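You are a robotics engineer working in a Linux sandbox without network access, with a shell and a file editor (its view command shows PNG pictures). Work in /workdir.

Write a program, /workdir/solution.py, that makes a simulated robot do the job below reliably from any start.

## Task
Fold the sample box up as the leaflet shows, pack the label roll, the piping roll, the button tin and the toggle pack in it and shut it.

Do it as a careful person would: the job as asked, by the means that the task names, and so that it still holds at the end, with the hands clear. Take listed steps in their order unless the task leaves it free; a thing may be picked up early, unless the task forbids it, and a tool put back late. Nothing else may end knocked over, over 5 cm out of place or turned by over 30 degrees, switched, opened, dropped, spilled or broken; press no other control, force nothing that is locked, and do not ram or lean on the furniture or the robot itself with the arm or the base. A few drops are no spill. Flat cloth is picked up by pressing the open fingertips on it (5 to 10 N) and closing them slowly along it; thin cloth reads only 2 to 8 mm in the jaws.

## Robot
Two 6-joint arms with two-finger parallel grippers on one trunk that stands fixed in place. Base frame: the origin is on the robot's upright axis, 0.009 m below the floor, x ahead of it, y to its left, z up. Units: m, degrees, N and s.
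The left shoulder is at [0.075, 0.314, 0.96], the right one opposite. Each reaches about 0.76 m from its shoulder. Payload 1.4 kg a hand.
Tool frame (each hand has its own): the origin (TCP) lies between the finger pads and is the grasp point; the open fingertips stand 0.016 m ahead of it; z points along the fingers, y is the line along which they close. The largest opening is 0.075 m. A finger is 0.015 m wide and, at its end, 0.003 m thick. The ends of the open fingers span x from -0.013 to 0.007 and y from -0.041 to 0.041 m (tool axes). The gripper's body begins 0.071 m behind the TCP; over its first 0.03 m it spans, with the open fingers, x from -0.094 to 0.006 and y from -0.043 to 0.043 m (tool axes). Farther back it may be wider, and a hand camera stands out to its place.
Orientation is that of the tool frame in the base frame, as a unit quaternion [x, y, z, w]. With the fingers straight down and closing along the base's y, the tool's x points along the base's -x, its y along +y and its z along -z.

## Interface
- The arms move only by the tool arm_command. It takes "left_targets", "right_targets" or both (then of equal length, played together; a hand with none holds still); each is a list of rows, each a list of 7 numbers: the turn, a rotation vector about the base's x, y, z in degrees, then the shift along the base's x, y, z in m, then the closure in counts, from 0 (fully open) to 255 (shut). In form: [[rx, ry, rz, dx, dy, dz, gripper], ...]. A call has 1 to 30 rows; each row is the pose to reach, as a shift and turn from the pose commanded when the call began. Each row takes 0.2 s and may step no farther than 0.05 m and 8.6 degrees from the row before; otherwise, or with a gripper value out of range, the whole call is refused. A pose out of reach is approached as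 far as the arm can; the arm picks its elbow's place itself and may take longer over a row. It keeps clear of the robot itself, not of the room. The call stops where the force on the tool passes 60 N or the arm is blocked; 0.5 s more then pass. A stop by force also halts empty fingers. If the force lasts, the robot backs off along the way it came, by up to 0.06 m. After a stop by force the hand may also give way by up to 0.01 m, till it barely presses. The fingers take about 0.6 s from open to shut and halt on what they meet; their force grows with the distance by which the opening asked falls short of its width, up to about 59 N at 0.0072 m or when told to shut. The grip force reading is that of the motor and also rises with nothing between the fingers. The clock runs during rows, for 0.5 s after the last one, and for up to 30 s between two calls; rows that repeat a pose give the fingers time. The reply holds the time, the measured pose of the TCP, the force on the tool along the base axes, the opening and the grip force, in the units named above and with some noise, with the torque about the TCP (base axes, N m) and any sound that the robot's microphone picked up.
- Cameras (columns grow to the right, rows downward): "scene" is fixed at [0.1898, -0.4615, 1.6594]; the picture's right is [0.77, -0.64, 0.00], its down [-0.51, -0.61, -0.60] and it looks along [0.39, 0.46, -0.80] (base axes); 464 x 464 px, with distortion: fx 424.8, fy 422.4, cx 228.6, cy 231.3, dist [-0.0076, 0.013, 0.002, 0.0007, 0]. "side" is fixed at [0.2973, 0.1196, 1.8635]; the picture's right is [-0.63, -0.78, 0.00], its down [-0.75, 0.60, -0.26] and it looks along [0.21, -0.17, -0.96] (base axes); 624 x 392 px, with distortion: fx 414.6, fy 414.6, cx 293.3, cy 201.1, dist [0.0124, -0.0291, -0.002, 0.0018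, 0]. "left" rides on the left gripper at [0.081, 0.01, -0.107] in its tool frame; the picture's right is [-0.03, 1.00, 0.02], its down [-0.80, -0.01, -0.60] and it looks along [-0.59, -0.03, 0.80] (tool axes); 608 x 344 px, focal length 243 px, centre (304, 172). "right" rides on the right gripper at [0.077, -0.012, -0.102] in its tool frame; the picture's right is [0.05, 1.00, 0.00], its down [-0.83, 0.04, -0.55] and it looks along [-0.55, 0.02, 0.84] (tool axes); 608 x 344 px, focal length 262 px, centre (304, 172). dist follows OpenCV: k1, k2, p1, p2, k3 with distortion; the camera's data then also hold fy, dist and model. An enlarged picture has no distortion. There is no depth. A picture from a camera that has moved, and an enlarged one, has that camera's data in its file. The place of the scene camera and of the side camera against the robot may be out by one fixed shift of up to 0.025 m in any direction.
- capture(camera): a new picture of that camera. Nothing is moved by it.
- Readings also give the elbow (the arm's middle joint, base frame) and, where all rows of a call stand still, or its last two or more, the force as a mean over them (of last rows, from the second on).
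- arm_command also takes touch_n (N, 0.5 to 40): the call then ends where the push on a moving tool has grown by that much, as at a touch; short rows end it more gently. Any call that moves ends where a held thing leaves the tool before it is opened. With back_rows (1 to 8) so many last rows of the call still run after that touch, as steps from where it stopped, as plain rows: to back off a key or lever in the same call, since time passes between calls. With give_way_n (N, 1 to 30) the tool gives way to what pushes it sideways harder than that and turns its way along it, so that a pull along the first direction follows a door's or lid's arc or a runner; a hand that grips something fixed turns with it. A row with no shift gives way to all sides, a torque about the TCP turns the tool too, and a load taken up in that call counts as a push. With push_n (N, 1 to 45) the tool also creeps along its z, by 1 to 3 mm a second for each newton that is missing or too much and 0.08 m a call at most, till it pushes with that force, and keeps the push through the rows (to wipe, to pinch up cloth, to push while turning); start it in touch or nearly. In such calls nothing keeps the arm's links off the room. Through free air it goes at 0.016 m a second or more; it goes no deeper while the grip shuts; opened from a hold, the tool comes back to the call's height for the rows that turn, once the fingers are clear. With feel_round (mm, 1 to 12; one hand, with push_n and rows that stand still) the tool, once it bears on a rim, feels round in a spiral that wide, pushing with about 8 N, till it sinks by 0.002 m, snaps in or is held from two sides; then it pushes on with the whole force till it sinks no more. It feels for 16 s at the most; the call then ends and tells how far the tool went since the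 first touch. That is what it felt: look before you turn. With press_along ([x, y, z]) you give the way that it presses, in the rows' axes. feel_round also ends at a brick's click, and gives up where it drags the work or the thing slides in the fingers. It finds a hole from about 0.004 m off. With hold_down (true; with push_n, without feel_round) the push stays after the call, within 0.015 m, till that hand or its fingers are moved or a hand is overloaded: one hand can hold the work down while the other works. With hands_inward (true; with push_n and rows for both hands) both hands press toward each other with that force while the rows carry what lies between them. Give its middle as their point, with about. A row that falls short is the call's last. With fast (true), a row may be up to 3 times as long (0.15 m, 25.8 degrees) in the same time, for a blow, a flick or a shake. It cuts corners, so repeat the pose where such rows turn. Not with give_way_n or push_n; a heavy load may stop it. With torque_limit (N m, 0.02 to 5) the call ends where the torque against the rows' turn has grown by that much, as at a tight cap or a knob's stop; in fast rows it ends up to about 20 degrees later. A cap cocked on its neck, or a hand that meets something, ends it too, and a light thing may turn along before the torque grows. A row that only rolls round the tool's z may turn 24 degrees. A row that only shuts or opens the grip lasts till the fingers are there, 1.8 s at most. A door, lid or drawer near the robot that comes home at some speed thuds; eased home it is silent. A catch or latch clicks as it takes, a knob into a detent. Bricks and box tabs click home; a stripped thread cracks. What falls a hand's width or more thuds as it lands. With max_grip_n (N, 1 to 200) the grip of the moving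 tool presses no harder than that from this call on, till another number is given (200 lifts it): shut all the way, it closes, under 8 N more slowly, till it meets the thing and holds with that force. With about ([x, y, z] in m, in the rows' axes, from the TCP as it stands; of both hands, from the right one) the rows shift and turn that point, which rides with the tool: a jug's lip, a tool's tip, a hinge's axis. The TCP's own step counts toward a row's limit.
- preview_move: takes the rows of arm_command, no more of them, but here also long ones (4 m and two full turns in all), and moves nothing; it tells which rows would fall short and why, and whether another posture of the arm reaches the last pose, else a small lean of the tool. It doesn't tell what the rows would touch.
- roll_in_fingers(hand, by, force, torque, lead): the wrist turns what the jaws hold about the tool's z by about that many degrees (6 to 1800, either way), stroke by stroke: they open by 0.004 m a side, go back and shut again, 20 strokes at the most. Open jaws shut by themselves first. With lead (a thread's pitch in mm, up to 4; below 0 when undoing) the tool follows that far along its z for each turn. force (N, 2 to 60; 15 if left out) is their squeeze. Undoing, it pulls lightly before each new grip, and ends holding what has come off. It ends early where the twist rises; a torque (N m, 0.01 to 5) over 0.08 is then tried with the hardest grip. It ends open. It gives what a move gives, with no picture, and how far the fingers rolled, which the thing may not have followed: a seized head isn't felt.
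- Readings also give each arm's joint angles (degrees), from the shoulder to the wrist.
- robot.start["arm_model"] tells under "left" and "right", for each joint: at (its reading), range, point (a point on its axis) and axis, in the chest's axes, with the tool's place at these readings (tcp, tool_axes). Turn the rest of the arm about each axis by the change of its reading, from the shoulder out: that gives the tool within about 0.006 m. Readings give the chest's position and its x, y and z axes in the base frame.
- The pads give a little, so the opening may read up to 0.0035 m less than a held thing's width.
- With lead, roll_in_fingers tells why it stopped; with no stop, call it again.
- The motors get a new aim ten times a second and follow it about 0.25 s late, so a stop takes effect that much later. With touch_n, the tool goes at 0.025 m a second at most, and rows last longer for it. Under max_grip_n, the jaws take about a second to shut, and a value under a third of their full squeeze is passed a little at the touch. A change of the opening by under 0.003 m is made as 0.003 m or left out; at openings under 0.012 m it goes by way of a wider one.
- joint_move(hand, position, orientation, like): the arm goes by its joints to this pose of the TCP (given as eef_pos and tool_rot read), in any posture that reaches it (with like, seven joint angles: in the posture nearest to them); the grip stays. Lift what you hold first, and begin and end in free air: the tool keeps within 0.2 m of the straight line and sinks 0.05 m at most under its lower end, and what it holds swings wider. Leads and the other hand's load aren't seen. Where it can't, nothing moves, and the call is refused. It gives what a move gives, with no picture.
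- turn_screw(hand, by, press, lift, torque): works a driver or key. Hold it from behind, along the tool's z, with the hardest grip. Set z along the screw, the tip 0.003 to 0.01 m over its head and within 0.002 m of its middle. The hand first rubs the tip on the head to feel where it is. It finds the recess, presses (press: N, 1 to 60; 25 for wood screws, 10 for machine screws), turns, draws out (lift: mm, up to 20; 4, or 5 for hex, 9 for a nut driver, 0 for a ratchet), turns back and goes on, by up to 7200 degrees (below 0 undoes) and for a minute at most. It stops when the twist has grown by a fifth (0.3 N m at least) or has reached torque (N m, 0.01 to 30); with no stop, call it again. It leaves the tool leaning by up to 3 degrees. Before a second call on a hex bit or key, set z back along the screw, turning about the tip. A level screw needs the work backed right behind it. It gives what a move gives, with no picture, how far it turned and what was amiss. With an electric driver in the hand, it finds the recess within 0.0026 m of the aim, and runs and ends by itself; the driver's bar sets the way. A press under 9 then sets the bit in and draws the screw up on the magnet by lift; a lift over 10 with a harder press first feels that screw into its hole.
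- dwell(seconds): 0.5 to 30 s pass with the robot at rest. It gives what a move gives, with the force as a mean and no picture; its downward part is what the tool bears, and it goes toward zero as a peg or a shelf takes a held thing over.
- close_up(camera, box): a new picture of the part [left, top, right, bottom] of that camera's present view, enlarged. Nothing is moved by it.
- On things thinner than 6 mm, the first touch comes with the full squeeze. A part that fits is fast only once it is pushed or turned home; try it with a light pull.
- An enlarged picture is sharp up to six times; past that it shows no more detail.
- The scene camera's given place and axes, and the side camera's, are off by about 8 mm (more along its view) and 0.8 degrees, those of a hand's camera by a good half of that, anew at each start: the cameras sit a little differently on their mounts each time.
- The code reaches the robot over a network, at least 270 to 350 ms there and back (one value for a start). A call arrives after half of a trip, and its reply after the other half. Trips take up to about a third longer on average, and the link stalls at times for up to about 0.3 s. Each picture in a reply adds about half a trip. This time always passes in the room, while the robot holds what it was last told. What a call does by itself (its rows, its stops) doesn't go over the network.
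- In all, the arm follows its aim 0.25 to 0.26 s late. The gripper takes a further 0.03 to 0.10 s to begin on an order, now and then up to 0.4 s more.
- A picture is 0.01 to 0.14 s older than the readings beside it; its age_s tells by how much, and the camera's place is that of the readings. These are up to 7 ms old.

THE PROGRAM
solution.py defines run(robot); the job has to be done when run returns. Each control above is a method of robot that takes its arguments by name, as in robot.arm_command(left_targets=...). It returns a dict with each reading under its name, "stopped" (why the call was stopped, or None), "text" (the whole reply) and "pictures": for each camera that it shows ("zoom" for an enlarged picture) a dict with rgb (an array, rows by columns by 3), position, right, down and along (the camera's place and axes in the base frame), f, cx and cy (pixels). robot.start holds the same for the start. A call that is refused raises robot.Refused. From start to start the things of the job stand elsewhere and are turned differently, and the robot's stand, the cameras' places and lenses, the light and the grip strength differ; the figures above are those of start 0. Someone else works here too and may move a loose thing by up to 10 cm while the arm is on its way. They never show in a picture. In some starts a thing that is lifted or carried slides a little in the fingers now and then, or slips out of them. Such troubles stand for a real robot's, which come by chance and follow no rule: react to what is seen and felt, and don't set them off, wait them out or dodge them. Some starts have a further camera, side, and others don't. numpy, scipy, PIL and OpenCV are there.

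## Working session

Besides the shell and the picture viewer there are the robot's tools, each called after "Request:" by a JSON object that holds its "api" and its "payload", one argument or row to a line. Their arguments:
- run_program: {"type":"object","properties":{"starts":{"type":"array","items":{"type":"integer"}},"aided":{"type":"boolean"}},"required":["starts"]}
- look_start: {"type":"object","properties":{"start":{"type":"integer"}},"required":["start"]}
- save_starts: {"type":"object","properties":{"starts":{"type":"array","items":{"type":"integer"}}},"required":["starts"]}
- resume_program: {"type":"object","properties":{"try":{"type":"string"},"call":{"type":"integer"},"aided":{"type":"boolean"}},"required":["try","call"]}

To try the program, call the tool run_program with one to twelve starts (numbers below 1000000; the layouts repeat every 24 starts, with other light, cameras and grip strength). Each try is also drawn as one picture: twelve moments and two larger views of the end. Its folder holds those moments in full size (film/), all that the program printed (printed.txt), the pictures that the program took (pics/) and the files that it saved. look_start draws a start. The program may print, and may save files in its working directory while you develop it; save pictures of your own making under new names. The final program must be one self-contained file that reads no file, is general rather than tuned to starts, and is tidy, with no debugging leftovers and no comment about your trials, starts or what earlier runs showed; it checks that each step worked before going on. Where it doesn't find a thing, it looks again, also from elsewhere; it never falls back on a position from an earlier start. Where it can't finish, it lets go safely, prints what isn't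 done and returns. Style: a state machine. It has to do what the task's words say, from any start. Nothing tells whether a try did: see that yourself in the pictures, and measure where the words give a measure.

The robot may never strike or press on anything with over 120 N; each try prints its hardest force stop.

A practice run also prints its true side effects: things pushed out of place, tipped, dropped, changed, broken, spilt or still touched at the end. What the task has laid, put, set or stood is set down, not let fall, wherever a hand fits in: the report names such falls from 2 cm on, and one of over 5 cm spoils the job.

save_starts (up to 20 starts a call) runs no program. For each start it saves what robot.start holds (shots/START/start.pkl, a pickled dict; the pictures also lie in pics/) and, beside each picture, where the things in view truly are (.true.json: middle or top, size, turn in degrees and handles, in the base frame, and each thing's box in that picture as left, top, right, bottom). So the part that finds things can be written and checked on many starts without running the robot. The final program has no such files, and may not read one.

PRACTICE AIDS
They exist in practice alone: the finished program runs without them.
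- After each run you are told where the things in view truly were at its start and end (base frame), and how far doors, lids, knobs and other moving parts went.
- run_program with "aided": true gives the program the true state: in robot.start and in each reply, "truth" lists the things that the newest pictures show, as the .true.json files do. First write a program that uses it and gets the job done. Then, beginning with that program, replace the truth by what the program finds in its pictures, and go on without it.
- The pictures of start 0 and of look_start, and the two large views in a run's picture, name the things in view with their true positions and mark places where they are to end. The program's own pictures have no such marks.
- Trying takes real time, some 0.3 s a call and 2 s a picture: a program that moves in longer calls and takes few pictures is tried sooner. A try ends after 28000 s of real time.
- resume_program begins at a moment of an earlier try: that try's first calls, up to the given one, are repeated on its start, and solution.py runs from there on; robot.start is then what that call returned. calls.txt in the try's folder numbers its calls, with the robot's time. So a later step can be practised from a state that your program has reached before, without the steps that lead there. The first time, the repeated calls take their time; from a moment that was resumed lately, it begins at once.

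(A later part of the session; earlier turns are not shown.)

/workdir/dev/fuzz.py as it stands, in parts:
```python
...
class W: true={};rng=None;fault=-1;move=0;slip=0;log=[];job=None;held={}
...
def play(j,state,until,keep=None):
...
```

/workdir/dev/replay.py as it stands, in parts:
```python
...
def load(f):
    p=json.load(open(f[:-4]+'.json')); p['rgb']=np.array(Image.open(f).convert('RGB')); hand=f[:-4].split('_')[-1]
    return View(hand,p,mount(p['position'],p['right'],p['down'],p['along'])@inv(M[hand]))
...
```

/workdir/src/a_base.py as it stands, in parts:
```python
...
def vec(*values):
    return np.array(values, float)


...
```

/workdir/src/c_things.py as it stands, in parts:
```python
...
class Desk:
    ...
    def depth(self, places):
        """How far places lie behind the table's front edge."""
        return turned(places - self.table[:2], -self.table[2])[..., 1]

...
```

```bash
cd /workdir && cat src/e_bench.py
```

```text
# ----------------------------------------------------------------------------------- handling things

# Where the box is best worked on: x, y, yaw.
LID_AWAY, LID_ASLANT, LID_LEFT, LID_NEAR = vec([410, 30, -90], [400, 0, -50], [390, -50, 0], [480, 20, 50])
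WORK_CENTRE, WORK_WIDTH, WORK_DEPTH = vec(430, 30), 660, 480
LOOKOUTS = (300, 370, 185, 35, -12), (300, 370, 185, -35, -12), (330, 200, 230, -20, 10)
NEARBY = grid((0, 0), (150, 150), 3)
EASY, AJAR = 5, 40
LIGHT_GRIP = 7
EMPTY = 8  # the jaws hold no thing where they close further
ALIKE, FAINT = 0.53, 0.35  # the least likeness that tells a thing from the others, and from bare ground
# Where the right half of the flat blank's rim can be pushed: x, y and the bearing of the push.
RIM = ((132, -95, 180), (134, -45, 180), (134, 5, 180), (134, 55, 180), (132, 92, 180), (121, 200, 180),
       (114, 121.5, -90), (114, 155, 150), (101, 236, -110), (45, 290, -90), (0, 290, -90),
       (108, -127, 90), (48, -171.5, 90), (0, -169, 90))
BLANK_MIDDLE, BLANK_SPREAD = vec(0, 55), 130  # of its weight
Grasp = namedtuple("Grasp", "target tilt endwise")


def backed(target, distance):
    return shifted(target, -distance * target.tool[:3, 2])


def approach(grip):
    """From where, above the box's walls, the fingers come straight down to a grip."""
    return backed(grip, (apply(grip.tool, TIP)[2] - 78) / grip.tool[2, 2])


def bears_out(seen, place):
    """Whether a sighting confirms that a thing is at a place, which takes less likeness than finding it anew."""
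    return seen.likeness > FAINT and norm(seen.place - place) < 20


def drift(start, place, push):
    """The states through which the flat blank slides, 10 mm at a time, under a steady push at a place of it."""
    lever = turned(place - BLANK_MIDDLE, -push)[1]
    yaws = start[2] - np.degrees(10 * lever / (BLANK_SPREAD ** 2 + lever ** 2)) * np.arange(11)
    steps = turned(vec(10, 0) / (1 + (lever / BLANK_SPREAD) ** 2), yaws + push)
    places = np.cumsum(steps, 0) - turned(BLANK_MIDDLE, yaws)
    return np.c_[start[:2] + places - places[0], yaws]


class Bench:
    """Looks at the table, and moves the box and the things to where the hands can work on them."""

    def __init__(self, robot):
        self.belief = Belief()
        self.arms = Arms(robot, self.belief)
        self.desk, self.calibrated = None, set()
        self.things, self.taken_at, self.packed = {}, {}, {}

    def view(self, hand):
        view = self.arms.view(hand)
        if hand not in self.calibrated and self.arms.gap(hand) > 70:
            if self.belief.see_fingertips(view, self.arms.gap(hand)):
                self.calibrated.add(hand)
        return view

    def view_from(self, hand, x, y, height, heading, tilt, lean=0):
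        """A view from a place that is given for the left hand, and mirrored for the right one."""
        side = SIDE[hand]
        self.arms.travel(hand, way(vec(x, side * y, self.belief.table + height),
                                   attitude(side * heading, tilt, side * lean), 0 if hand in self.calibrated else WIDE))
        return self.view(hand)

    def look_round(self):
        """Finds the box, the table's edges, the leaflet's stand and the things."""
        arms, belief, views, found = self.arms, self.belief, [], 0
        for hand in sorted(SIDE, key=lambda hand: -SIDE[hand] * arms.read(hand)[1, 3]):
            arms.park(hand)
        for hand in SIDE:
            for spot in ((290, 130, 190, -15, -8), (400, 150, 110, -30, 20, -30), (370, 80, 110, 0, 25, 25)):
                views.append(self.view_from(hand, *spot))
                found += found and belief.see_box(views[-1]) or belief.see_box(views[-1], search=True)
            for spot in ((410, 280, 170, -90, -15), (350, 200, 170, 65, -10), (270, 370, 185, 0, -12)):
                views.append(self.view_from(hand, *spot))
                found += found and belief.see_box(views[-1])
        if found < 6:
            self.belief = arms.belief = Belief()
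            self.calibrated.clear()
            raise Trouble("the box is not to be seen")
        self.desk = Desk(belief, views)
        self.things = {thing: self.spot(thing, views) for thing in THINGS}

    def spot(self, thing, views):
        """Where the views show the thing, anywhere on the table but among what stands along its back."""
        seen = sight(self.belief, views, thing, grid((430, 0), (330, 660), 3),
                     lambda places: self.on_table(places) & (self.desk.depth(places) < WORK_DEPTH))
        if seen.likeness < ALIKE:
            raise Trouble(f"the {thing} is not to be seen")
        return seen

    def seek(self, hand, thing):
        """Looks for the thing on the hand's half of the table, and then on the other half."""
        for each in (hand, OTHER[hand]):
            self.arms.park(OTHER[each], self.headroom())
            self.arms.park(each, self.headroom())
            with suppress(Trouble):
                return self.spot(thing, [self.view_from(each, *spot) for spot in LOOKOUTS])
        raise Trouble(f"the {thing} is not to be seen")

    def in_box_frame(self, places):
        return turned(places - self.belief.mean[:2], -self.belief.mean[3])

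    def off_box(self, places):
        """How far places lie outside the box's walls; far, as long as it has none."""
        return outside_box(self.in_box_frame(places), (85, 70)) + 100 * (not self.raised_sides())

    def on_table(self, places):
        return np.min([self.desk.support(places), self.desk.clearance(places), self.off_box(places)], 0) > 10

    def vacant(self, places):
        """Whether places in the box have room for a thing."""
        gaps = [norm(self.in_box_frame(places) - taken, axis=-1) / 2 for taken in self.packed.values()]
        return np.min([-self.off_box(places), *gaps], 0) > 14

    def headroom(self):
        """How high over the table the fingertips pass everything."""
        return 215 if self.belief.angle("back wall") > 10 else 90

    def look(self, hand):
        """Finds the box from where the hand is, trusting less and less that it is as it was."""
        view, belief = self.view(hand), self.belief
        belief.unsettle([flank + " side" for flank in FLANK], 4)
        if belief.see_box(view):
            return
        for shift, turn, search in ((8, 3, False), (40, 12, True)):
            belief.unsettle(FOLDS, 5)
            belief.loosen(shift, turn)
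            if belief.see_box(view, search):
                return
        raise Trouble("the box is not where it was")

    def find_box(self):
        """Looks for the box from high up, with either hand."""
        self.belief.loosen(15, 6)
        self.belief.unsettle(FOLDS, 5)
        found = False
        for hand in SIDE:
            view = self.view_from(hand, 270, 160, 215, -25, -8)
            found = self.belief.see_box(view) or self.belief.see_box(view, search=True) or found
            self.arms.park(hand)
            if not found:
                self.belief.loosen(50, 20)
        if not found:
            raise Trouble("the box is not to be seen")

    def let_go(self):
        """Puts back a thing that is held, and draws both hands off the work, as far as they are able to."""
        arms, mishaps = self.arms, (Trouble, self.arms.robot.Refused)
        for hand in SIDE:
            with suppress(*mishaps):
                arms.go({hand: [arms.here(hand)]})
        for hand in sorted(SIDE, key=lambda hand: -arms.read(hand)[2, 3]):
            with suppress(*mishaps):
                if hand in self.taken_at and arms.gap(hand) > EMPTY:
                    arms.travel(hand, raised(self.taken_at[hand], 30), 65)
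                    arms.go({hand: [self.taken_at[hand]]}, step=10)
                self.taken_at.pop(hand, None)
                here = arms.here(hand)
                if self.tip(hand)[2] < 150:
                    arms.jaws(hand, min(WIDE, arms.gap(hand) + 30 * (arms.gap(hand) > 1)))
                    with suppress(Trouble):
                        arms.go({hand: [backed(here, 65)]}, step=15)
                arms.park(hand, self.headroom())

    def on_box(self, paths):
        return {hand: [framed(self.belief.box, target) for target in path] for hand, path in paths.items()}

    def work(self, paths, **options):
        """Goes through way points that are given in the box frame."""
        self.arms.go(self.on_box(paths), **options)

    def tip(self, hand, point=TIP):
        """Where the fingertips are in the box frame."""
        return apply(inv(self.belief.box) @ self.arms.here(hand).tool, point)

    def visit(self, hand, target):
        """Takes the hand to a way point in the box frame and looks from there."""
        for _ in range(3):
            self.arms.travel(hand, framed(self.belief.box, target))
            self.look(hand)
            if norm(change_between(self.arms.here(hand).tool, self.belief.box @ target.tool)) < 25:
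                return
        raise Trouble(f"the {hand} hand does not get to the box")

    def visit_alone(self, hand, target):
        self.arms.park(OTHER[hand])
        self.visit(hand, target)

    def hold(self, hand, target):
        """Pins the box down with the fingertips."""
        self.visit_alone(hand, raised(target, 70))
        self.work({hand: [raised(target, 15), target._replace(push=-3 * Z)]}, step=12)
        self.arms.go({hand: [self.arms.here(hand, target.push)]})

    def take(self, hand, fold, grip, force=25):
        """Takes a raised panel by its faces, coming down along them."""
        self.visit(hand, approach(grip)._replace(gap=AJAR))
        self.work({hand: [grip._replace(gap=AJAR)]}, step=12)
        if not 1 < self.arms.jaws(hand, 0, force) < 7:
            self.belief.unsettle([fold], 25)
            raise Trouble(f"the {fold} is not between the fingers")

    def release(self, hand, grip):
        self.arms.jaws(hand, max(AJAR, self.arms.aim[hand].gap))
        self.visit(hand, raised(grip, 92 - apply(grip.tool, TIP)[2]))

    def ease(self, hand, target, frames=np.eye(4)):
        """The hand's room at a way point: degrees to a joint's stop, or as much for 3 mm to an obstacle.

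        A hand that presses down needs the table under both fingers, and is commanded nearer to the robot's body.
        One that presses hard is steady only near its shoulder, and while its wrist is hardly twisted.
        """
        tools, press = frames @ target.tool, max(0, -target.push[2])
        corners = HAND_CORNERS @ np.swapaxes(tools[..., :3, :3], -1, -2) + tools[..., None, :3, 3]
        places = corners[..., :2]
        free = np.min([self.desk.clearance(places), norm(places - SHOULDER[hand][:2], axis=-1) - 85,
                       outside_box(corners[..., ::2] - press * vec(1.5, 2.5), BODY) - BODY_MARGIN], (0, -1))
        if press:
            free = np.minimum(free, self.desk.support(places[..., :2, :]).min(-1))
        if press > 25:
            free = np.min([free, 75 - 1.5 * abs(joints_for(hand, tools)[..., 5]),
                           485 - norm(tools[..., :2, 3] - SHOULDER[hand][:2], axis=-1)], 0)
        return np.minimum(slack(hand, tools), free / 3)

    def ease_of(self, needs, boxes=None):
        """The least room on the way points, given in the box frame, of either hand and of both at once."""
        boxes = self.belief.box if boxes is None else boxes
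        rooms = [self.ease(hand, target, boxes) for hand in SIDE for target in needs.get(hand, ())]
        rooms += [space_between(*(boxes @ pair[hand].tool for hand in SIDE)) / 3 - 9 for pair in needs.get("both", ())]
        return np.min(rooms, 0)

    def apart(self, places, but=None):
        """How far places lie from the things on the table, but for one."""
        return np.min([np.full(places.shape[:-1], 100), *(norm(places - seen.place, axis=-1) - THING_RADIUS
                                                          for thing, seen in self.things.items() if thing != but)], 0)

    def crowding(self, states):
        """By how much the box, at each x, y and yaw, comes too near to other things or to the table's edge."""
        outline = edge_points(panel_poses(np.eye(4), self.belief.mean[4:]), slice(None, None, 10))[:, :2]
        places = states[..., None, :2] + turned(outline, states[..., 2:])
        free = np.min([self.desk.clearance(places), places[..., 0] - 90, self.apart(places)], (0, -1))
        footing = PANELS["floor"].outline[:, :2] * (1 if len(self.packed) == len(THINGS) else 0.2)
        support = self.desk.support(states[..., None, :2] + turned(footing, states[..., 2:])).min(-1)
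        return np.maximum(0, 25 - free) + np.maximum(0, 30 - support)

    def boxes_at(self, states):
        return flat_pose(states[..., 0], states[..., 1], self.belief.mean[2], states[..., 2])

    def bring(self, needs, usual):
        """Moves the box, unless the hands can reach these way points where it is. Tells whether they can."""
        def comfort(states):
            return np.minimum(self.ease_of(needs, self.boxes_at(states)), 14) - self.crowding(states) / 2

        goal = optimise(lambda states: comfort(states) - norm((states - usual) / [60, 60, 20], axis=-1),
                        usual, vec(110, 150, 40), 150)
        now = self.belief.mean[Belief.PLANAR]
        if comfort(now) > min(EASY, comfort(goal) - 3) and abs(wrap(now[2] - goal[2])) < 35:
            return True
        if self.raised_sides():
            self.carry(self.route(now, goal))
        else:
            self.shove(lambda states: comfort(states) - norm((states - goal) / [10, 10, 4], axis=-1))
        return False

    def route(self, start, goal):
        """The states through which the box gets to the goal, swerving round what is in its way."""
        parts = np.linspace(0, 1, 17)[:, None]

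        def routes(swerves, end):
            return start + parts * (end - start) + swerves[..., None, :] * np.sqrt(4 * parts * (1 - parts))

        def merit(states):
            astray = np.maximum(0, norm(states[..., :2] - WORK_CENTRE, axis=-1) - 100).sum(-1)
            return -self.crowding(states).sum(-1) - (norm(np.diff(states, axis=-2), axis=-1).sum(-1) + astray) / 10

        turn = wrap(goal[2] - start[2])
        ends = [vec(*goal[:2], start[2] + by) for by in (turn - 360, turn, turn + 360) if abs(by) < 220]
        return max((routes(optimise(lambda swerves: merit(routes(swerves, end)), ZERO, vec(100, 150, 20), 30), end)
                    for end in ends), key=merit)

    def raised_sides(self):
        return [flank for flank in FLANK if self.belief.angle(flank + " side") > 55]

    def carry(self, route):
        """Slides the box as far along the route as one grip on a raised side allows."""
        arms, belief, boxes, sides = self.arms, self.belief, self.boxes_at(route), self.raised_sides()
        if belief.angle("back wall") < 10:
            grips = product(SIDE, [vec(88 * FLANK[side], 0, 22) for side in sides], (-90, 90), (-12, 0, 12, 25, 34))
        else:
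            grips = product(["right"], [vec(87 * FLANK[side], -40, 28) for side in sides], [90], (0, 12, 25))
        options = []
        for hand, place, heading, tilt in grips:
            grip = way(place, attitude(heading, tilt))
            room = np.minimum(self.ease(hand, grip, boxes), self.ease(hand, raised(grip, 70), boxes) + 3)
            room = np.minimum.accumulate(np.minimum(room, self.ease(hand, approach(grip), boxes[0]) + 3))
            count = np.count_nonzero(room > EASY)
            if count > 1:
                options.append(((tilt < 30, count, room[count - 1] - abs(tilt) / 3), count, hand, grip))
        if not options:
            raise Trouble("the box cannot be moved")
        _, count, hand, grip = max(options, key=lambda option: option[0])

        arms.park(OTHER[hand])
        self.take(hand, "right side" if grip.tool[0, 3] > 0 else "left side", grip)
        belief.mean[Belief.PLANAR] = route[count - 1]
        belief.loosen(8, 4)
        for side in sides:
            belief.expect(side + " side", belief.angle(side + " side"), 2)
        arms.go({hand: [framed(box, grip)._replace(push=-Z) for box in boxes[1:count]]}, step=15)
        self.release(hand, grip)

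    def shove(self, merit):
        """Pushes the flat blank by its rim, the shut fingertips on the table, as far as one push does any good."""
        belief, options = self.belief, []
        for (x, y, push), sense, hand, tilt in product(RIM, (1, -1), SIDE, (-10, 5, 20, 35)):
            place, push = vec(sense * x, y, -HALF_CARD), 90 + sense * (push - 90)
            route = drift(belief.mean[Belief.PLANAR], place[:2], push)
            boxes, onward = self.boxes_at(route), vec(cos(push), sin(push), 0)
            heading = bearing(*(apply(belief.box, place) - SHOULDER[hand])[:2]) - belief.mean[3]
            touch = way(place - 3 * onward, attitude(heading, tilt), 0, 2 * onward - 3 * Z)
            start = shifted(touch, -12 * onward)
            room = np.minimum(self.ease(hand, touch, boxes), self.ease(hand, raised(start, 70), boxes) + 3)
            count = np.count_nonzero(np.minimum.accumulate(room) > 3)
            if count > 2:
                merits = merit(route[2:count]) - abs(tilt) / 30
                options.append((merits.max(), hand, start, touch, route[:3 + merits.argmax()]))
        if not options:
            raise Trouble("the blank cannot be moved")
        _, hand, start, touch, route = max(options, key=lambda option: option[0])

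        self.hold(hand, start._replace(push=-3 * Z))
        belief.mean[Belief.PLANAR] = route[-1]
        belief.loosen(12, 5)
        self.arms.go({hand: [framed(box, touch) for box in self.boxes_at(route)]}, step=6)
        self.visit(hand, raised(start, 70))

    def grasp_for(self, hand, thing, liked_tilt=4):
        """How the hand best takes the thing. It takes the oblong pack endwise only where it has to."""
        _, place, yaw = self.things[thing]
        straight, oblong, options = bearing(*place - SHOULDER[hand][:2]), thing == "toggle pack", []
        headings = yaw + np.arange(0, 360, 90) if oblong else straight + np.arange(-90, 91, 30)
        for heading, tilt in product(headings, range(-24, 41, 8)):
            target = way(vec(*place, self.belief.table + 5), attitude(heading, tilt), WIDE)
            fingers = apply(target.tool, vec([-10, -42, 10], [-10, 42, 10]))[:, :2]
            room = min(self.ease(hand, target), 14, self.apart(fingers, thing).min())
            if room > -20 and self.arms.reaches(hand, target) and self.arms.reaches(hand, backed(target, 55)):
                endwise = oblong and abs(sin(heading - yaw)) > 0.5
                merit = room - abs(tilt - liked_tilt) / 3 - abs(wrap(heading - straight)) / 40 - 20 * endwise
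                options.append((merit, Grasp(target, tilt, endwise)))
        if not options:
            raise Trouble(f"the {hand} hand does not get to the {thing}")
        return max(options, key=lambda option: option[0])[1]

    def find(self, hand, thing):
        """Takes the hand right above the thing, wherever that has got to."""
        for _ in range(4):
            known = self.things[thing].place
            self.arms.travel(hand, backed(self.grasp_for(hand, thing).target, 55), 55)
            seen = sight(self.belief, [self.view(hand)], thing, known + NEARBY, self.on_table, (TABLE_TOP, CARD))
            if bears_out(seen, known):
                self.things[thing] = seen
                return
            self.things[thing] = seen if seen.likeness > ALIKE else self.seek(hand, thing)
            self.arms.park(OTHER[hand], self.headroom())
        raise Trouble(f"the {thing} is not where it was seen")

    def pick(self, hand, thing, liked_tilt=4):
        """Shuts the jaws lightly on the thing, the fingertips rising off the table as they do, and gives the grasp."""
        arms = self.arms
        arms.park(OTHER[hand])
        self.find(hand, thing)
        grasp = self.grasp_for(hand, thing, liked_tilt)
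        arms.go({hand: [raised(grasp.target, 28), raised(grasp.target, 3)]}, step=10)
        arms.go({hand: [raised(grasp.target, -1)]})
        arms.jaws(hand, 0, LIGHT_GRIP)
        for _ in range(3):
            arms.go({hand: [raised(arms.here(hand), 2)]})
            if EMPTY < arms.jaws(hand, 0, LIGHT_GRIP) < (66 if grasp.endwise else 57):
                self.taken_at[hand] = grasp.target._replace(gap=None)
                return grasp
        raise Trouble(f"the {thing} is not between the fingers")

    def check_grip(self, hand, thing):
        if self.arms.gap(hand) < EMPTY:
            place = apply(self.belief.true_pose(hand, self.arms.stopped_at[hand]), TIP)[:2]
            self.things[thing] = self.things[thing]._replace(place=place)
            raise Trouble(f"the {thing} slipped out of the fingers")

    def convey(self, hand, thing, target):
        """Carries the thing low over the table to a way point."""
        self.arms.stopped_at = {hand: self.arms.read(hand)}
        self.arms.travel(hand, target, 36, 20)
        self.check_grip(hand, thing)

    def put(self, hand, thing, path):
        """Sets the thing down at the end of the path."""
        arms = self.arms
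        self.convey(hand, thing, path[0])
        arms.go({hand: [*path[1:], path[-1]._replace(push=-2 * Z)]}, step=10)
        self.check_grip(hand, thing)
        del self.taken_at[hand]
        self.things[thing] = Sighting(1, apply(path[-1].tool, TIP)[:2], bearing(*path[-1].tool[:2, 0]))
        arms.jaws(hand, 62 if "roll" in thing else arms.gap(hand) + 11)
        arms.go({hand: [arms.here(hand), raised(arms.here(hand), 55)]}, step=15)

    def parking_merit(self, hand, thing, places, tilts):
        """How well places suit the thing: out of the box's way, on the table, apart from the rest and in reach."""
        headings = bearing(*(places - SHOULDER[hand][:2]).T)
        frames = flat_pose(*places.T, self.belief.table + 5, headings)
        room = np.min([self.ease(hand, way(ZERO, attitude(0, tilt)), frames) for tilt in tilts], 0)
        apart = self.apart(places, thing)
        return np.minimum(0, [2 * (room - 12), self.desk.support(places) - 50, (apart - 65) / 2, 520 - places[..., 0],
                              (SIDE[hand] * (places[..., 1] - WORK_CENTRE[1]) - WORK_WIDTH / 2) / 3]).sum(0)

    def parking_place(self, hand, thing, grasp):
        """Where the thing is best put with this grasp; one held endwise goes where any grasp will reach it."""
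        start, tilts = self.things[thing].place, (-8 if grasp.endwise else 4, grasp.tilt)
        return optimise(lambda places: self.parking_merit(hand, thing, places, tilts)
                        - norm(places - start, axis=-1) / 50, vec(380, 400 * SIDE[hand]), vec(170, 150), 100)

    def misplaced(self, hand, thing):
        """Whether the thing lies in the box's way or hard to reach."""
        grasp = self.grasp_for(hand, thing)
        places = vec(self.things[thing].place, self.parking_place(hand, thing, grasp))
        now, then = self.parking_merit(hand, thing, places, (np.clip(grasp.tilt, -8, 16),))
        return now <= then - 12

    def put_aside(self, hand, thing, grasp):
        """Sets the thing down out of the box's way, and looks where it has come to lie."""
        place = self.parking_place(hand, thing, grasp)
        target = way(vec(*place, self.belief.table + 5), attitude(bearing(*place - SHOULDER[hand][:2]), grasp.tilt))
        self.put(hand, thing, [raised(target, 30), target])
        seen = sight(self.belief, [self.view(hand)], thing, place + NEARBY)
        self.things[thing] = seen if seen.likeness > FAINT else self.seek(hand, thing)
```

```bash
cd /workdir && cat /tmp/f3.py /tmp/f4.py; cat dev/fuzz.py; nproc
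```

```text
import sys; sys.path.insert(0,'/workdir/dev')
from fuzz import *
for n in ('shove','carry','crease'):
    def wrap_(n=n,f=getattr(Job,n)):
        def g(s,*a):
            p=s.belief.mean[[0,1,3]].copy()
            try: return f(s,*a)
            finally: W.log.append('%s%s'%(n,p if n!='crease' else (a[0],)+a[1]))
        setattr(Job,n,g)
    wrap_()
for s in map(int,sys.argv[1:]):
    r=trial(('new',s)); print(*r[:3],*r[3][:7],'...',*r[3][-3:],W.job.desk.table,W.job.desk.stand)
import sys; sys.path.insert(0,'/workdir/dev')
from fuzz import *
import fuzz
_b=Bench.bring;n=[0]
def bring(s,needs,usual):
    f=sys._getframe(1);n[0]+=1
    if n[0]>int(sys.argv[2]): raise SystemExit
    c=lambda st:np.minimum(s.ease_of(needs,s.boxes_at(st)),14)-s.crowding(st)/2
    goal=optimise(lambda st:c(st)-norm((st-usual)/[60,60,20],axis=-1),usual,vec(110,150,40),150);now=s.belief.mean[[0,1,3]]
    print(f.f_locals.get('best'),'now',now,'e%.0f c%.0f'%(s.ease_of(needs),s.crowding(now)),'goal',goal,'e%.0f c%.0f'%(s.ease_of(needs,s.boxes_at(goal)),s.crowding(goal)))
    if n[0]==1: print([t.place for t in s.things.values()])
    return _b(s,needs,usual)
Bench.bring=bring
trial(('new',int(sys.argv[1])))
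# kinematic stand-in robot + fake vision, with injected faults: python3 dev/fuzz.py cache | pack N | any N
import sys,pickle,glob,copy,traceback,os; sys.path.insert(0,'/workdir')
import solution as S
from solution import *
from multiprocessing import Pool
np.set_printoptions(precision=0,suppress=True,linewidth=200)
def stack():
    f=sys._getframe(1);out=[]
    while f: out.append(f.f_code.co_name);f=f.f_back
    return out
class W: true={};rng=None;fault=-1;move=0;slip=0;log=[];job=None;held={}
class Fake:
    Refused=KeyError
    def __init__(s):
        s.T={h:way(vec(270,370*SIDE[h],930),attitude(0)).tool for h in SIDE};s.g={h:75 for h in SIDE};s.start=s.r();s.held={}
    def r(s):
        d=dict(text='heard: click, click',stopped=None)
        for h in SIDE: d.update({h+'_eef_pos':s.T[h][:3,3]/1000,h+'_tool_rot':Rotation.from_matrix(s.T[h][:3,:3]).as_quat(),h+'_finger_gap':s.g[h]/1000,h+'_joint angles':0})
        return d
    def arm_command(s,**k):
        w=stack();j=W.job;a=j.arms
        for h in SIDE:
            if h+'_targets' not in k: continue
            was=apply(j.belief.true_pose(h,s.T[h]),TIP)[:2]
            s.T[h]=a.aim[h].tool;tip=apply(j.belief.true_pose(h,s.T[h]),TIP)[:2]
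            if 'pick' in w and 'jaws' in w:
                for t,p in W.true.items():
                    if norm(p[0]-tip)<15: s.held[h]=t
            if h in s.held:
                t=s.held[h];W.true[t]=tip,bearing(*s.T[h][:2,0])
                if 'convey' in w and W.rng.random()<W.slip:
                    W.true[t]=was+W.rng.random()*(tip-was)+W.rng.normal(size=2)*10,W.rng.uniform(0,360);del s.held[h];W.log.append('slip %s'%W.true[t][0])
                elif a.aim[h].gap>46: del s.held[h]
            s.g[h]=max(a.aim[h].gap,45 if h in s.held or 'crease' in w else 3)
        W.fault-=1
        if W.fault==0: W.log.append('fault@'+'<'.join([n for n in w if hasattr(Job,n) and n!='work'][:2]));raise Trouble('injected')
        return s.r()
    def dwell(s,**k): return s.r()
    joint_move=dwell
def fake_sight(b,views,thing,places,allowed=lambda p:True,grounds=None):
    p,yaw=W.true[thing];lo,hi=places[0,0],places[-1,-1]
    if (p>lo).all() and (p<hi).all() and np.all(allowed(p[None])):
        off=norm(p-W.job.things[thing].place)
        return Sighting(.45 if 'find' in stack()[:3] and off>25 and W.rng.random()<.6 else .8,p,yaw)
    return Sighting(.2,(lo+hi)/2,0)
S.sight=fake_sight
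Bench.view=lambda s,h:None
def see(s,*a,**k): s.cov*=.01;return True
Belief.see_box=see
_find=Bench.find
def find(s,hand,thing):
    if W.rng.random()<W.move:
        for _ in range(30):
            p=W.true[thing][0]+turned(vec(W.rng.uniform(30,100),0),W.rng.uniform(0,360))
            if min(s.desk.support(p),s.desk.clearance(p),s.off_box(p),s.apart(p,thing))>35 and norm(p-SHOULDER[hand][:2])<640:
                W.true[thing]=p,W.true[thing][1]+W.rng.uniform(-20,20);W.log.append('moved %s'%p);break
    return _find(s,hand,thing)
Bench.find=find
def play(j,state,until,keep=None):
    W.job=j;rounds,troubles,upset=Counter(),Counter(),False
    while state and not until(state) and rounds[state]<MOST_ROUNDS and troubles[state]<MOST_TROUBLES:
        rounds[state]+=1
        if keep is not None: keep.append(pickle.dumps((j,state,W.true)))
        try:
            if upset: j.recover()
            state,upset=getattr(j,state)(),False
        except Trouble as e:
            troubles[state]+=1;upset=True
            if str(e)!='injected' and 'slipped' not in str(e):
                m='!%s@%s'%(str(e)[4:28],'>'.join(t.name for t in traceback.extract_tb(e.__traceback__)[1:] if t.name not in('go','commands_for','work')))
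                if m not in W.log: W.log.append(m)
    return state
def cache(f):
    b,d,th,_=pickle.load(open(f,'rb'));j=Job(Fake());j.belief=j.arms.belief=b;j.desk=d;j.things=th;j.calibrated=set(SIDE)
    W.rng=np.random.default_rng(1);W.log=[];W.true={t:(s.place,s.yaw) for t,s in th.items()};keep=[]
    end=play(j,'clear_table',lambda s:False,keep);pickle.dump(keep,open(f.replace('sv_','fz_'),'wb'));return f,end,W.log
def trial(arg):
    mode,seed=arg;W.rng=rng=np.random.default_rng(seed);W.log=[];f=rng.choice(sorted(glob.glob('/tmp/fz_*.pkl')))
    keep=[pickle.loads(k) for k in pickle.load(open(f,'rb'))]
    if mode=='any': j,state,W.true=keep[rng.integers(len(keep))];W.fault=rng.integers(1,60 if state=='fold_front' else 25)
    elif mode in('new','whole'):
        j,state,_=keep[0];b=j.belief;c=b.mean[:2].copy();d,a=rng.uniform(-1,1,2)*[30,50],rng.uniform(-8,8)
        mv=lambda p:c+d+turned(p-c,a)
        if rng.random()<.4: b.mean[:2]+=turned(vec(0,118),b.mean[3]);b.mean[3]+=180
        b.mean[:2]=mv(b.mean[:2]);b.mean[3]+=a+rng.uniform(-4,4)
        j.desk.table,j.desk.stand=(vec(*mv(v[:2]),v[2]+a) for v in(j.desk.table,j.desk.stand))
        j.things={t:Sighting(.8,mv(p),rng.uniform(0,360)) for t,p in zip(THINGS,rng.permutation([s.place for s in j.things.values()]))}
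        W.true={t:(s.place,s.yaw) for t,s in j.things.items()}
        if max(min(norm(s.place-h[:2]) for h in SHOULDER.values()) for s in j.things.values())>650: return seed,f,'ok',['!skipped']
        until=lambda s:mode=='new' and s=='fold_ears'
        try: end=play(j,state,until)
        except Exception: return seed,f[8:-4],'CRASH',traceback.format_exc()[-500:]
        far=['%s r%.0f'%(t[:3],r) for t,s in j.things.items() for r in [min(norm(s.place-h[:2]) for h in SHOULDER.values())] if r>480]
        return seed,f[8:-4],'ok' if end is None or until(end) else 'STUCK',W.log+['%s %s %s'%(end,b.mean[[0,1,3]],far)]
    else: j,state,W.true=[k for k in keep if k[1]==mode and not k[0].packed and len(k[0].things)==4][-2 if mode=='pack' else 0];W.move,W.slip=.4,.06
    for h in SIDE: j.belief.mean[j.belief.arm[h][:6]]+=.7*rng.normal(size=6)
    first=STATES.index(state);count=[0]
    def until(s):
        count[0]+=W.fault<=0
        return STATES.index(s)>first and W.fault<=0 or mode=='any' and count[0]>3 and not any(l[0]=='!' for l in W.log)
    try: end=play(j,state,until)
    except Exception: return seed,f[8:-4],'CRASH',traceback.format_exc()[-500:]
    return seed,f[8:-4],'ok' if end is None or until(end) else 'STUCK',W.log
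if __name__=='__main__':
    if sys.argv[1]=='cache':
        fs={int(f.split('start')[1][:-4])%24:f for f in sorted(glob.glob('/tmp/sv_*.pkl'))}
        for r in Pool(2).imap(cache,fs.values()):
            if r[1] or r[2]: print(*r,flush=True)
        print(len(fs),'layouts')
    else:
        tally=Counter();a=int(sys.argv[3]) if sys.argv[3:] else 0
        for r in Pool(2).imap(trial,[(sys.argv[1],s) for s in range(a,a+int(sys.argv[2]))]):
            tally[r[2]]+=1
            if r[2]!='ok': print(*r[:3],r[3] if r[2]=='CRASH' else r[3][-3:],flush=True)
            else: tally.update(l for l in r[3] if l[0]=='!')
        print(*tally.most_common(),sep='\n')
2
```

```bash
cd /workdir && export OMP_NUM_THREADS=1 && timeout 200 python3 /tmp/f4.py 63 8; timeout 200 python3 /tmp/f4.py 69 8
```

```text
('left', 'right side', -1, 8) now [582. -14.  72.] e-140 c27 goal [414.  34.  68.] e14 c0
[array([ 401., -402.]), array([438., 360.]), array([302., 360.]), array([ 386., -300.])]
('left', 'right side', -1, 8) now [612.  82.  72.] e-113 c0 goal [414.  34.  68.] e14 c0
('left', 'right side', -1, 8) now [602.  53.  68.] e-113 c0 goal [411.  31.  67.] e14 c0
('left', 'right side', -1, 8) now [609.  72.  71.] e-113 c0 goal [413.  34.  68.] e14 c0
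('left', 'right side', -1, 8) now [601.  53.  68.] e-112 c0 goal [411.  31.  67.] e14 c0
('left', 'right side', -1, 8) now [608.  72.  71.] e-112 c0 goal [413.  34.  68.] e14 c0
('left', 'right side', -1, 8) now [601.  53.  68.] e-112 c0 goal [411.  31.  67.] e14 c0
('left', 'right side', -1, 8) now [608.  72.  71.] e-112 c0 goal [413.  34.  68.] e14 c0
('right', 'left side', 1, 16) now [ 445.  169. -249.] e-127 c0 goal [ 401.    2. -246.] e14 c0
[array([ 309., -300.]), array([299., 391.]), array([ 510., -300.]), array([452., 435.])]
('right', 'left side', 1, 8) now [ 361.  139. -235.] e-73 c23 goal [ 389.    2. -237.] e14 c0
('right', 'right side', -1, 8) now [ 306.  111. -213.] e-22 c29 goal [ 401.  -64. -247.] e13 c0
('right', 'right side', -1, 16) now [ 310.  135. -205.] e-20 c6 goal [ 394.   40. -198.] e9 c0
('right', 'right side', -1, 16) now [ 310.  147. -200.] e-18 c2 goal [ 393.   41. -198.] e9 c0
('right', 'right side', -1, 16) now [ 302.  137. -196.] e-18 c0 goal [ 392.   41. -199.] e9 c0
('right', 'right side', -1, 16) now [ 301.  149. -192.] e-16 c0 goal [ 393.   40. -199.] e9 c0
('right', 'right side', -1, 16) now [ 297.  130. -192.] e-18 c0 goal [ 393.   40. -199.] e9 c0
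```

```bash
cd /workdir && export OMP_NUM_THREADS=1 && cat > /tmp/y.py <<'E'
import sys; sys.path.insert(0,'/workdir/dev')
from fuzz import *
fs={int(f.split('start')[1][:-4])%24:f for f in sorted(glob.glob('/tmp/sv_*.pkl'))}
for k in sorted(fs):
    b,d,th,_=pickle.load(open(fs[k],'rb')); print(k,b.mean[[0,1,3]],d.table,round(float(d.depth(b.mean[:2]))))
E
python3 /tmp/y.py
```

```text
0 [462. 109. -62.] [297.  65. -76.] 171
1 [ 491.   18. -230.] [214. -81. -95.] 268
2 [385. -62. -74.] [175. -38. -99.] 211
3 [ 411.   -6. -225.] [177. -69. -85.] 239
4 [ 438.   47. -105.] [224. -25. -79.] 224
5 [ 406.  -10. -106.] [226. -62. -87.] 182
6 [469. -83. -54.] [ 265.  -59. -100.] 204
7 [ 443.  133. -256.] [173.  84. -83.] 274
8 [ 454. -114. -122.] [ 265. -113.  -96.] 189
9 [407.  48. -55.] [195. -36. -83.] 221
10 [391.  44. -85.] [208. -12. -83.] 188
11 [559. 111. 145.] [229.  -6. -97.] 315
12 [496. 184. 283.] [234.  80. -88.] 265
13 [ 379. -101.  -80.] [187. -94. -85.] 191
14 [ 503. -149.   79.] [242. -53. -96.] 269
15 [ 398.  -88. -107.] [ 226.  -44. -100.] 177
16 [458. 173. -69.] [235.  50. -75.] 246
17 [413. 170. -84.] [188.  84. -81.] 235
18 [ 457. -128.  -98.] [307. -59. -95.] 156
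19 [515. 136.  97.] [275.  47. -80.] 251
20 [ 505.    7. -144.] [259. -28. -96.] 240
21 [494. -81.  39.] [232. -42. -90.] 262
22 [433. 114. 241.] [219. 118. -98.] 214
23 [437. 101. -62.] [216.  50. -80.] 227
```

```bash
cd /workdir && export OMP_NUM_THREADS=1 && cat > dev/fuzz2.py <<'E'
# real layouts, noisy shoves/carries, up to fold_ears (or given state): python3 dev/fuzz2.py N layouts [until]
import sys; sys.path.insert(0,'/workdir/dev')
from fuzz import *
for n,sd in (('shove',vec(10,10,5)),('carry',vec(4,4,2)),('crease',vec(3,3,1.5))):
    def wrap_(n=n,sd=sd,f=getattr(Job,n)):
        def g(s,*a):
            p=s.belief.mean[[0,1,3]].copy();r=f(s,*a)
            s.belief.mean[[0,1,3]]+=W.rng.normal(size=3)*sd;W.log.append('%s%s'%(n,p));return r
        setattr(Job,n,g)
    wrap_()
fs={int(f.split('start')[1][:-4])%24:f for f in sorted(glob.glob('/tmp/fz_*.pkl'))}
goal=sys.argv[3] if sys.argv[3:] else 'fold_ears'
def one(a):
    k,seed=a;W.rng=np.random.default_rng(seed);W.log=[];W.fault=-1
    j,state,W.true=pickle.loads(pickle.load(open(fs[k],'rb'))[0])
    j.belief.mean[[0,1,3]]+=W.rng.normal(size=3)*[4,4,1]
    end=play(j,state,lambda s:s==goal)
    return k,seed,end in(goal,None),W.log
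if __name__=='__main__':
    R={}
    for k,seed,ok,log in Pool(2).imap(one,list(product(map(int,sys.argv[2].split(',')),range(int(sys.argv[1]))))):
        R.setdefault(k,[]).append(sum(l.startswith('shove') for l in log) if ok else 'X')
        if not ok: print(k,seed,*log[:6],'...',*log[-3:],flush=True)
    for k in R: print(k,R[k])
E
time timeout 570 python3 dev/fuzz2.py 8 1,3,7,11,14,19,21
```

```text
14 0 crease[ 503. -150.   79.] !right hand cannot reach @fold_sides>crease_any>bring>g>shove>hold>visit_alone>visit>travel ... crease[ 503. -150.   79.] !right hand cannot reach @fold_sides>crease_any>bring>g>shove>hold>visit_alone>visit>travel
14 2 crease[ 503. -151.   78.] !right hand cannot reach @fold_sides>crease_any>bring>g>shove>hold>visit_alone>visit>travel ... crease[ 503. -151.   78.] !right hand cannot reach @fold_sides>crease_any>bring>g>shove>hold>visit_alone>visit>travel
14 6 !right hand cannot reach @fold_sides>crease_any>bring>g>shove>hold>visit_alone>visit>travel ... !right hand cannot reach @fold_sides>crease_any>bring>g>shove>hold>visit_alone>visit>travel
1 [1, 1, 2, 2, 1, 1, 2, 1]
3 [0, 0, 0, 0, 0, 0, 1, 0]
7 [3, 2, 2, 5, 3, 2, 2, 2]
11 [1, 3, 2, 4, 3, 4, 4, 3]
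14 ['X', 3, 'X', 0, 0, 3, 'X', 3]
19 [0, 0, 0, 3, 3, 3, 3, 3]
21 [2, 2, 1, 2, 2, 2, 2, 2]
real	2m54.326s
user	5m34.929s
sys	0m4.869s
```

```bash
cd /workdir && cat src/d_motion.py && grep -n "def slack" -A22 src/a_base.py && grep -n "def joints_for" -A32 src/a_base.py
```

```text
# ------------------------------------------------------------------------------------------ moving

Way = namedtuple("Way", "tool gap push point")
Way.__doc__ = "A true pose of the tool, its opening (None: as it is) and the force that a point of it exerts."
FLEX = vec(0.1, 0.135, 0.11, 0, 0, 0)  # how much each link bends unseen, as a part of what its joint gives
MOST_LEAD = 12.5  # by which a joint's command may lie beyond the joint


def way(place, axes, gap=None, push=ZERO, point=TIP):
    """The way point that puts a point of the tool at a place."""
    return Way(pose(place - axes @ point, axes), gap, push, point)


def framed(frame, target):
    return target._replace(tool=frame @ target.tool, push=frame[:3, :3] @ target.push)


def shifted(target, shift):
    return target._replace(tool=pose(shift) @ target.tool, push=ZERO)


def raised(target, height):
    return shifted(target, height * Z)


def giving(hand, joints, target):
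    """How far each joint gives under the way point's force."""
    angles = np.degrees(levers(hand, joints, target.point) @ target.push / JOINT_STIFFNESS)
    return angles / max(1, abs(angles).max() / MOST_LEAD)


class Arms:
    """Moves the soft arms along true poses, allowing for joint friction and for the forces wanted."""

    def __init__(self, robot, belief):
        self.robot, self.belief = robot, belief
        self.reply = robot.start
        self.command = {hand: self.read(hand) for hand in SIDE}
        self.aim = {hand: Way(self.read(hand), WIDE, ZERO, TIP) for hand in SIDE}
        self.heard, self.stopped_at = "", {}

    def call(self, control, **arguments):
        reply = getattr(self.robot, control)(**arguments)
        self.heard += "".join(line for line in reply["text"].splitlines() if "heard" in line)
        if "left_eef_pos" in reply:
            self.reply = reply
        return reply

    def read(self, hand):
        axes = Rotation.from_quat(self.reply[hand + "_tool_rot"]).as_matrix()
        return pose(1000 * vec(*self.reply[hand + "_eef_pos"]), axes)

    def gap(self, hand):
        return 1000 * self.reply[hand + "_finger_gap"]

    def unbent(self, hand):
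        """What the hand would read where it is, if its load did not bend the links."""
        joints = joints_for(hand, self.read(hand))
        return chain(hand, joints - FLEX * giving(hand, joints, self.aim[hand]))[0]

    def here(self, hand, push=ZERO):
        """The way point at which the hand is now."""
        return Way(self.belief.true_pose(hand, self.unbent(hand)), None, push, self.aim[hand].point)

    def view(self, hand):
        return View(hand, self.call("capture", camera=hand)["pictures"][hand], self.read(hand))

    def wait(self, seconds):
        self.call("dwell", seconds=seconds)

    def jaws(self, hand, gap, force=200):
        """Opens or shuts the jaws on the spot and gives the opening that they come to."""
        self.aim[hand] = self.aim[hand]._replace(gap=gap)
        self.play([{hand: (self.command[hand], gap)}], max_grip_n=force)
        return self.gap(hand)

    def go(self, paths, step=25, turn=5, rest=1, **options):
        """Takes each hand through its way points; two hands keep time with each other."""
        aims = {hand: [self.aim[hand]] for hand in paths}
        for targets in zip(*paths.values()):
            legs = {}
            for hand, target in zip(paths, targets):
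                start = aims[hand][-1]
                tool = self.belief.reading_for(hand, target.tool)
                legs[hand] = start, target._replace(tool=tool, gap=start.gap if target.gap is None else target.gap)
            count = max(max(strides(start.tool, end.tool, step, turn), int(norm(end.push - start.push) / 2.5))
                        for start, end in legs.values())
            for (hand, (start, end)), part in product(legs.items(), np.arange(1, count + 1) / count):
                aims[hand].append(Way(blend(start.tool, end.tool, part), start.gap + part * (end.gap - start.gap),
                                      start.push + part * (end.push - start.push), end.point))
        commands = [self.commands_for(hand, path[1:]) for hand, path in aims.items()]
        rows = [dict(zip(aims, row)) for row in zip(*commands)]
        self.aim.update({hand: path[-1] for hand, path in aims.items()})
        self.play(rows + rows[-1:] * rest, **options)

    def follow(self, paths, limit):
        """Goes through way points against a load, of up to limit, that it learns from how the hands lag."""
        for targets in zip(*paths.values()):
            pushed = {}
            for hand, target in zip(paths, targets):
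                aim, read = self.aim[hand], self.unbent(hand)
                arms = levers(hand, joints_for(hand, read), aim.point)
                give = 1000 * arms.T @ (arms / JOINT_STIFFNESS[:, None])
                push = aim.push + 0.7 * np.linalg.solve(give, apply(aim.tool, aim.point) - apply(read, aim.point))
                pushed[hand] = [target._replace(push=push * limit / max(limit, norm(push)))]
            self.go(pushed, step=6)

    def commands_for(self, hand, aims):
        """The commands under which the joints come to these aims against their friction and the load."""
        commands, last, sense = [], joints_for(hand, self.read(hand)), np.zeros(6)
        least = min(0, slack(hand, self.aim[hand].tool), slack(hand, self.read(hand))) - 2
        for aim in aims:
            if slack(hand, aim.tool) < least:
                raise Trouble(f"the {hand} hand cannot reach its work")
            joints = joints_for(hand, aim.tool)
            load = giving(hand, joints, aim)
            joints += FLEX * load
            moved = abs(joints - last) > 0.1
            sense[moved], last[moved] = np.sign(joints - last)[moved], joints[moved]
            friction = vec(0.3, 0.3, 0.62, 0.5, 0.55, 0.5)
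            friction += abs(weight_torques(hand, joints)) * vec(0, 0.11, 0, 0.4, 0, 0)
            lead = sense * friction + load - vec(0, 0.17, 0.13, 0, 0, 0)
            commands.append((chain(hand, np.clip(joints + lead, *JOINT_RANGE))[0], aim.gap))
        return commands

    def play(self, rows, **options):
        """Sends rows of commanded poses and openings, and takes them up again after a stop."""
        stops = 0
        pressing = {hand: (self.command[hand], aim.gap) for hand, aim in self.aim.items() if aim.push.any()}
        while rows:
            rows = self.divided(rows, *((15, 3) if stops else (49, 7.5)))
            targets = {hand + "_targets": [self.row(hand, *row[hand]) for row in rows[:30]] for hand in rows[0]}
            reply = self.call("arm_command", **targets, **options)
            short = re.search(r"out of reach.*?row (\d+).*?short by ([\d.]+) m and ([\d.]+) degrees", reply["text"])
            if not reply["stopped"] and "out of reach" not in reply["text"]:
                self.command.update({hand: tool for hand, (tool, _) in rows[:30][-1].items()})
                rows = rows[30:]
                continue
            stops += 1
            self.stopped_at = {hand: self.read(hand) for hand in SIDE}
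            for hand in SIDE:
                self.settle(hand)
            if stops > 3 or short and (float(short[2]) > 0.005 or float(short[3]) > 5):
                self.aim.update({hand: Way(self.read(hand), self.aim[hand].gap, ZERO, TIP) for hand in SIDE})
                raise Trouble("an arm could not follow its path")
            stopped_in = next((int(word) for word in str(reply["stopped"]).split() if word.isdigit()), 1)
            rows = [{**pressing, **row} for row in rows[int(short[1]) if short else min(stopped_in, len(rows)) - 1:]]

    def divided(self, rows, step, turn):
        result, last = [], dict(self.command)
        for row in rows:
            count = max(strides(last[hand], tool, step, turn) for hand, (tool, _) in row.items())
            result += [{hand: (blend(last[hand], tool, part), gap) for hand, (tool, gap) in row.items()}
                       for part in np.arange(1, count + 1) / count]
            last = {hand: tool for hand, (tool, _) in row.items()}
        return result

    def row(self, hand, tool, gap):
        change = change_between(self.command[hand], tool)
        return np.r_[change[3:], change[:3] / 1000, 255 * np.clip(1 - gap / WIDE, 0, 1)].tolist()

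    def settle(self, hand):
        """Makes the pose that the hand reads its commanded one."""
        tool = self.command[hand] = self.read(hand)
        with suppress(self.robot.Refused):
            self.call("joint_move", hand=hand, position=(tool[:3, 3] / 1000).tolist(),
                      orientation=Rotation.from_matrix(tool[:3, :3]).as_quat().tolist(),
                      like=self.reply[hand + "_joint angles"])

    def reaches(self, hand, target):
        return slack(hand, self.belief.reading_for(hand, target.tool)) > -1

    def lifted(self, hand, target, height):
        """The way point raised by this much, or as far as the arm reaches."""
        higher = (raised(target, by) for by in np.arange(height, 0, -10))
        return next((each for each in higher if self.reaches(hand, each)), raised(target, 0))

    def travel(self, hand, target, height=75, step=40):
        """Goes to a way point with the fingertips at least this high over the table on the way."""
        if not self.aim[hand].push.any() and strides(self.read(hand), self.aim[hand].tool, 10, 3) > 1:
            self.settle(hand)
        start = self.here(hand)
        level = self.belief.table + height
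        ends = [self.lifted(hand, end, level - apply(end.tool, TIP)[2]) for end in (start, target)]
        lowest = min(end.tool[2, 3] for end in ends)
        tools = [chain(hand, joints)[0] for joints in np.linspace(*[joints_for(hand, end.tool) for end in ends], 7)]
        swing = [self.lifted(hand, target._replace(tool=tool), lowest - tool[2, 3]) for tool in tools[1:]]
        self.go({hand: [start, ends[0], *swing, target]}, step=step, turn=7)

    def park(self, hand, height=90):
        spot = way(vec(270, 370 * SIDE[hand], self.belief.table + 185), attitude(-12 * SIDE[hand], -3))
        if norm(change_between(self.here(hand).tool, spot.tool)) > 25:
            self.travel(hand, spot, height)


158:def slack(hand, tool):
159-    """How far the joints stay from their stops, with 3 mm of spare reach as a degree; negative out of reach."""
160-    joints = joints_for(hand, tool)
161-    spare = (UPPER_ARM + FOREARM) * (0.996 - cos((joints[..., 2] - ELBOW_BEND) / 2))
162-    return np.minimum(np.minimum(joints - JOINT_RANGE[0], JOINT_RANGE[1] - joints).min(-1), spare / 3)
163-
164-
165-def balls_of(hand, tool):
166-    """The middles of the balls that cover the wrist's motor, the forearm's end, the gripper and its camera."""
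167-    wrist, radial, link, hinge = wrist_of(hand, tool)
168-    arm = [25 * hinge, -27 * hinge, -79 * hinge, -55 * link, -WRIST * link - 70 * radial]
169-    gripper = [tool[..., :3, :3] @ point for point in vec([-30, 0, 86], [25, 0, 86], [135, 0, 56])]
170-    return SHOULDER[hand] + wrist[..., None, :] + np.stack(arm + gripper, -2)
171-
172-
173-def space_between(left, right):
174-    """How far the arms stay apart with their tools at these poses."""
175-    offsets = balls_of("left", left)[..., None, :] - balls_of("right", right)[..., None, :, :]
176-    return (norm(offsets, axis=-1) - BALL_RADII - BALL_RADII[:, None]).min((-2, -1))
177-
178-
179-def levers(hand, joints, point):
180-    """The torque on each joint (N m) per newton at a point of the tool, one row a joint."""
141:def joints_for(hand, tool):
142-    """The joint angles for one or many poses of the tool; beyond the arm's reach the elbow's is negative."""
143-    side, (across, closing, along) = SIDE[hand], np.moveaxis(tool[..., :3, :3], -1, 0)
144-    wrist, radial, link, hinge = wrist_of(hand, tool)
145-    normal = radial[..., [1, 0, 2]] * [-1, 1, 0]
146-    cuff = wrist - WRIST * link
147-    out, up = dot(cuff, radial) - COLLAR, cuff @ Z
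148-    stretch = (out ** 2 + up ** 2 - UPPER_ARM ** 2 - FOREARM ** 2) / (2 * UPPER_ARM * FOREARM)
149-    bend = np.degrees(np.arccos(np.clip(stretch, -1, 1)))
150-    lift = bearing(up, out) - bearing(UPPER_ARM + FOREARM * cos(bend), FOREARM * sin(bend))
151-    pitch = bearing(link @ Z, dot(link, radial)) % 360 - lift - bend - ELBOW_BEND
152-    elbow = np.where(stretch <= 1, bend + ELBOW_BEND, UPPER_ARM + FOREARM - np.hypot(out, up))
153-    return np.stack([-side * bearing(radial @ X, radial @ Y), lift, elbow, pitch,
154-                     90 + side * np.degrees(np.arcsin(dot(along, normal))),
155-                     -side * bearing(dot(hinge, across), -dot(hinge, closing))], -1)
156-
157-
158-def slack(hand, tool):
159-    """How far the joints stay from their stops, with 3 mm of spare reach as a degree; negative out of reach."""
160-    joints = joints_for(hand, tool)
161-    spare = (UPPER_ARM + FOREARM) * (0.996 - cos((joints[..., 2] - ELBOW_BEND) / 2))
162-    return np.minimum(np.minimum(joints - JOINT_RANGE[0], JOINT_RANGE[1] - joints).min(-1), spare / 3)
163-
164-
165-def balls_of(hand, tool):
166-    """The middles of the balls that cover the wrist's motor, the forearm's end, the gripper and its camera."""
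167-    wrist, radial, link, hinge = wrist_of(hand, tool)
168-    arm = [25 * hinge, -27 * hinge, -79 * hinge, -55 * link, -WRIST * link - 70 * radial]
169-    gripper = [tool[..., :3, :3] @ point for point in vec([-30, 0, 86], [25, 0, 86], [135, 0, 56])]
170-    return SHOULDER[hand] + wrist[..., None, :] + np.stack(arm + gripper, -2)
171-
172-
173-def space_between(left, right):
```

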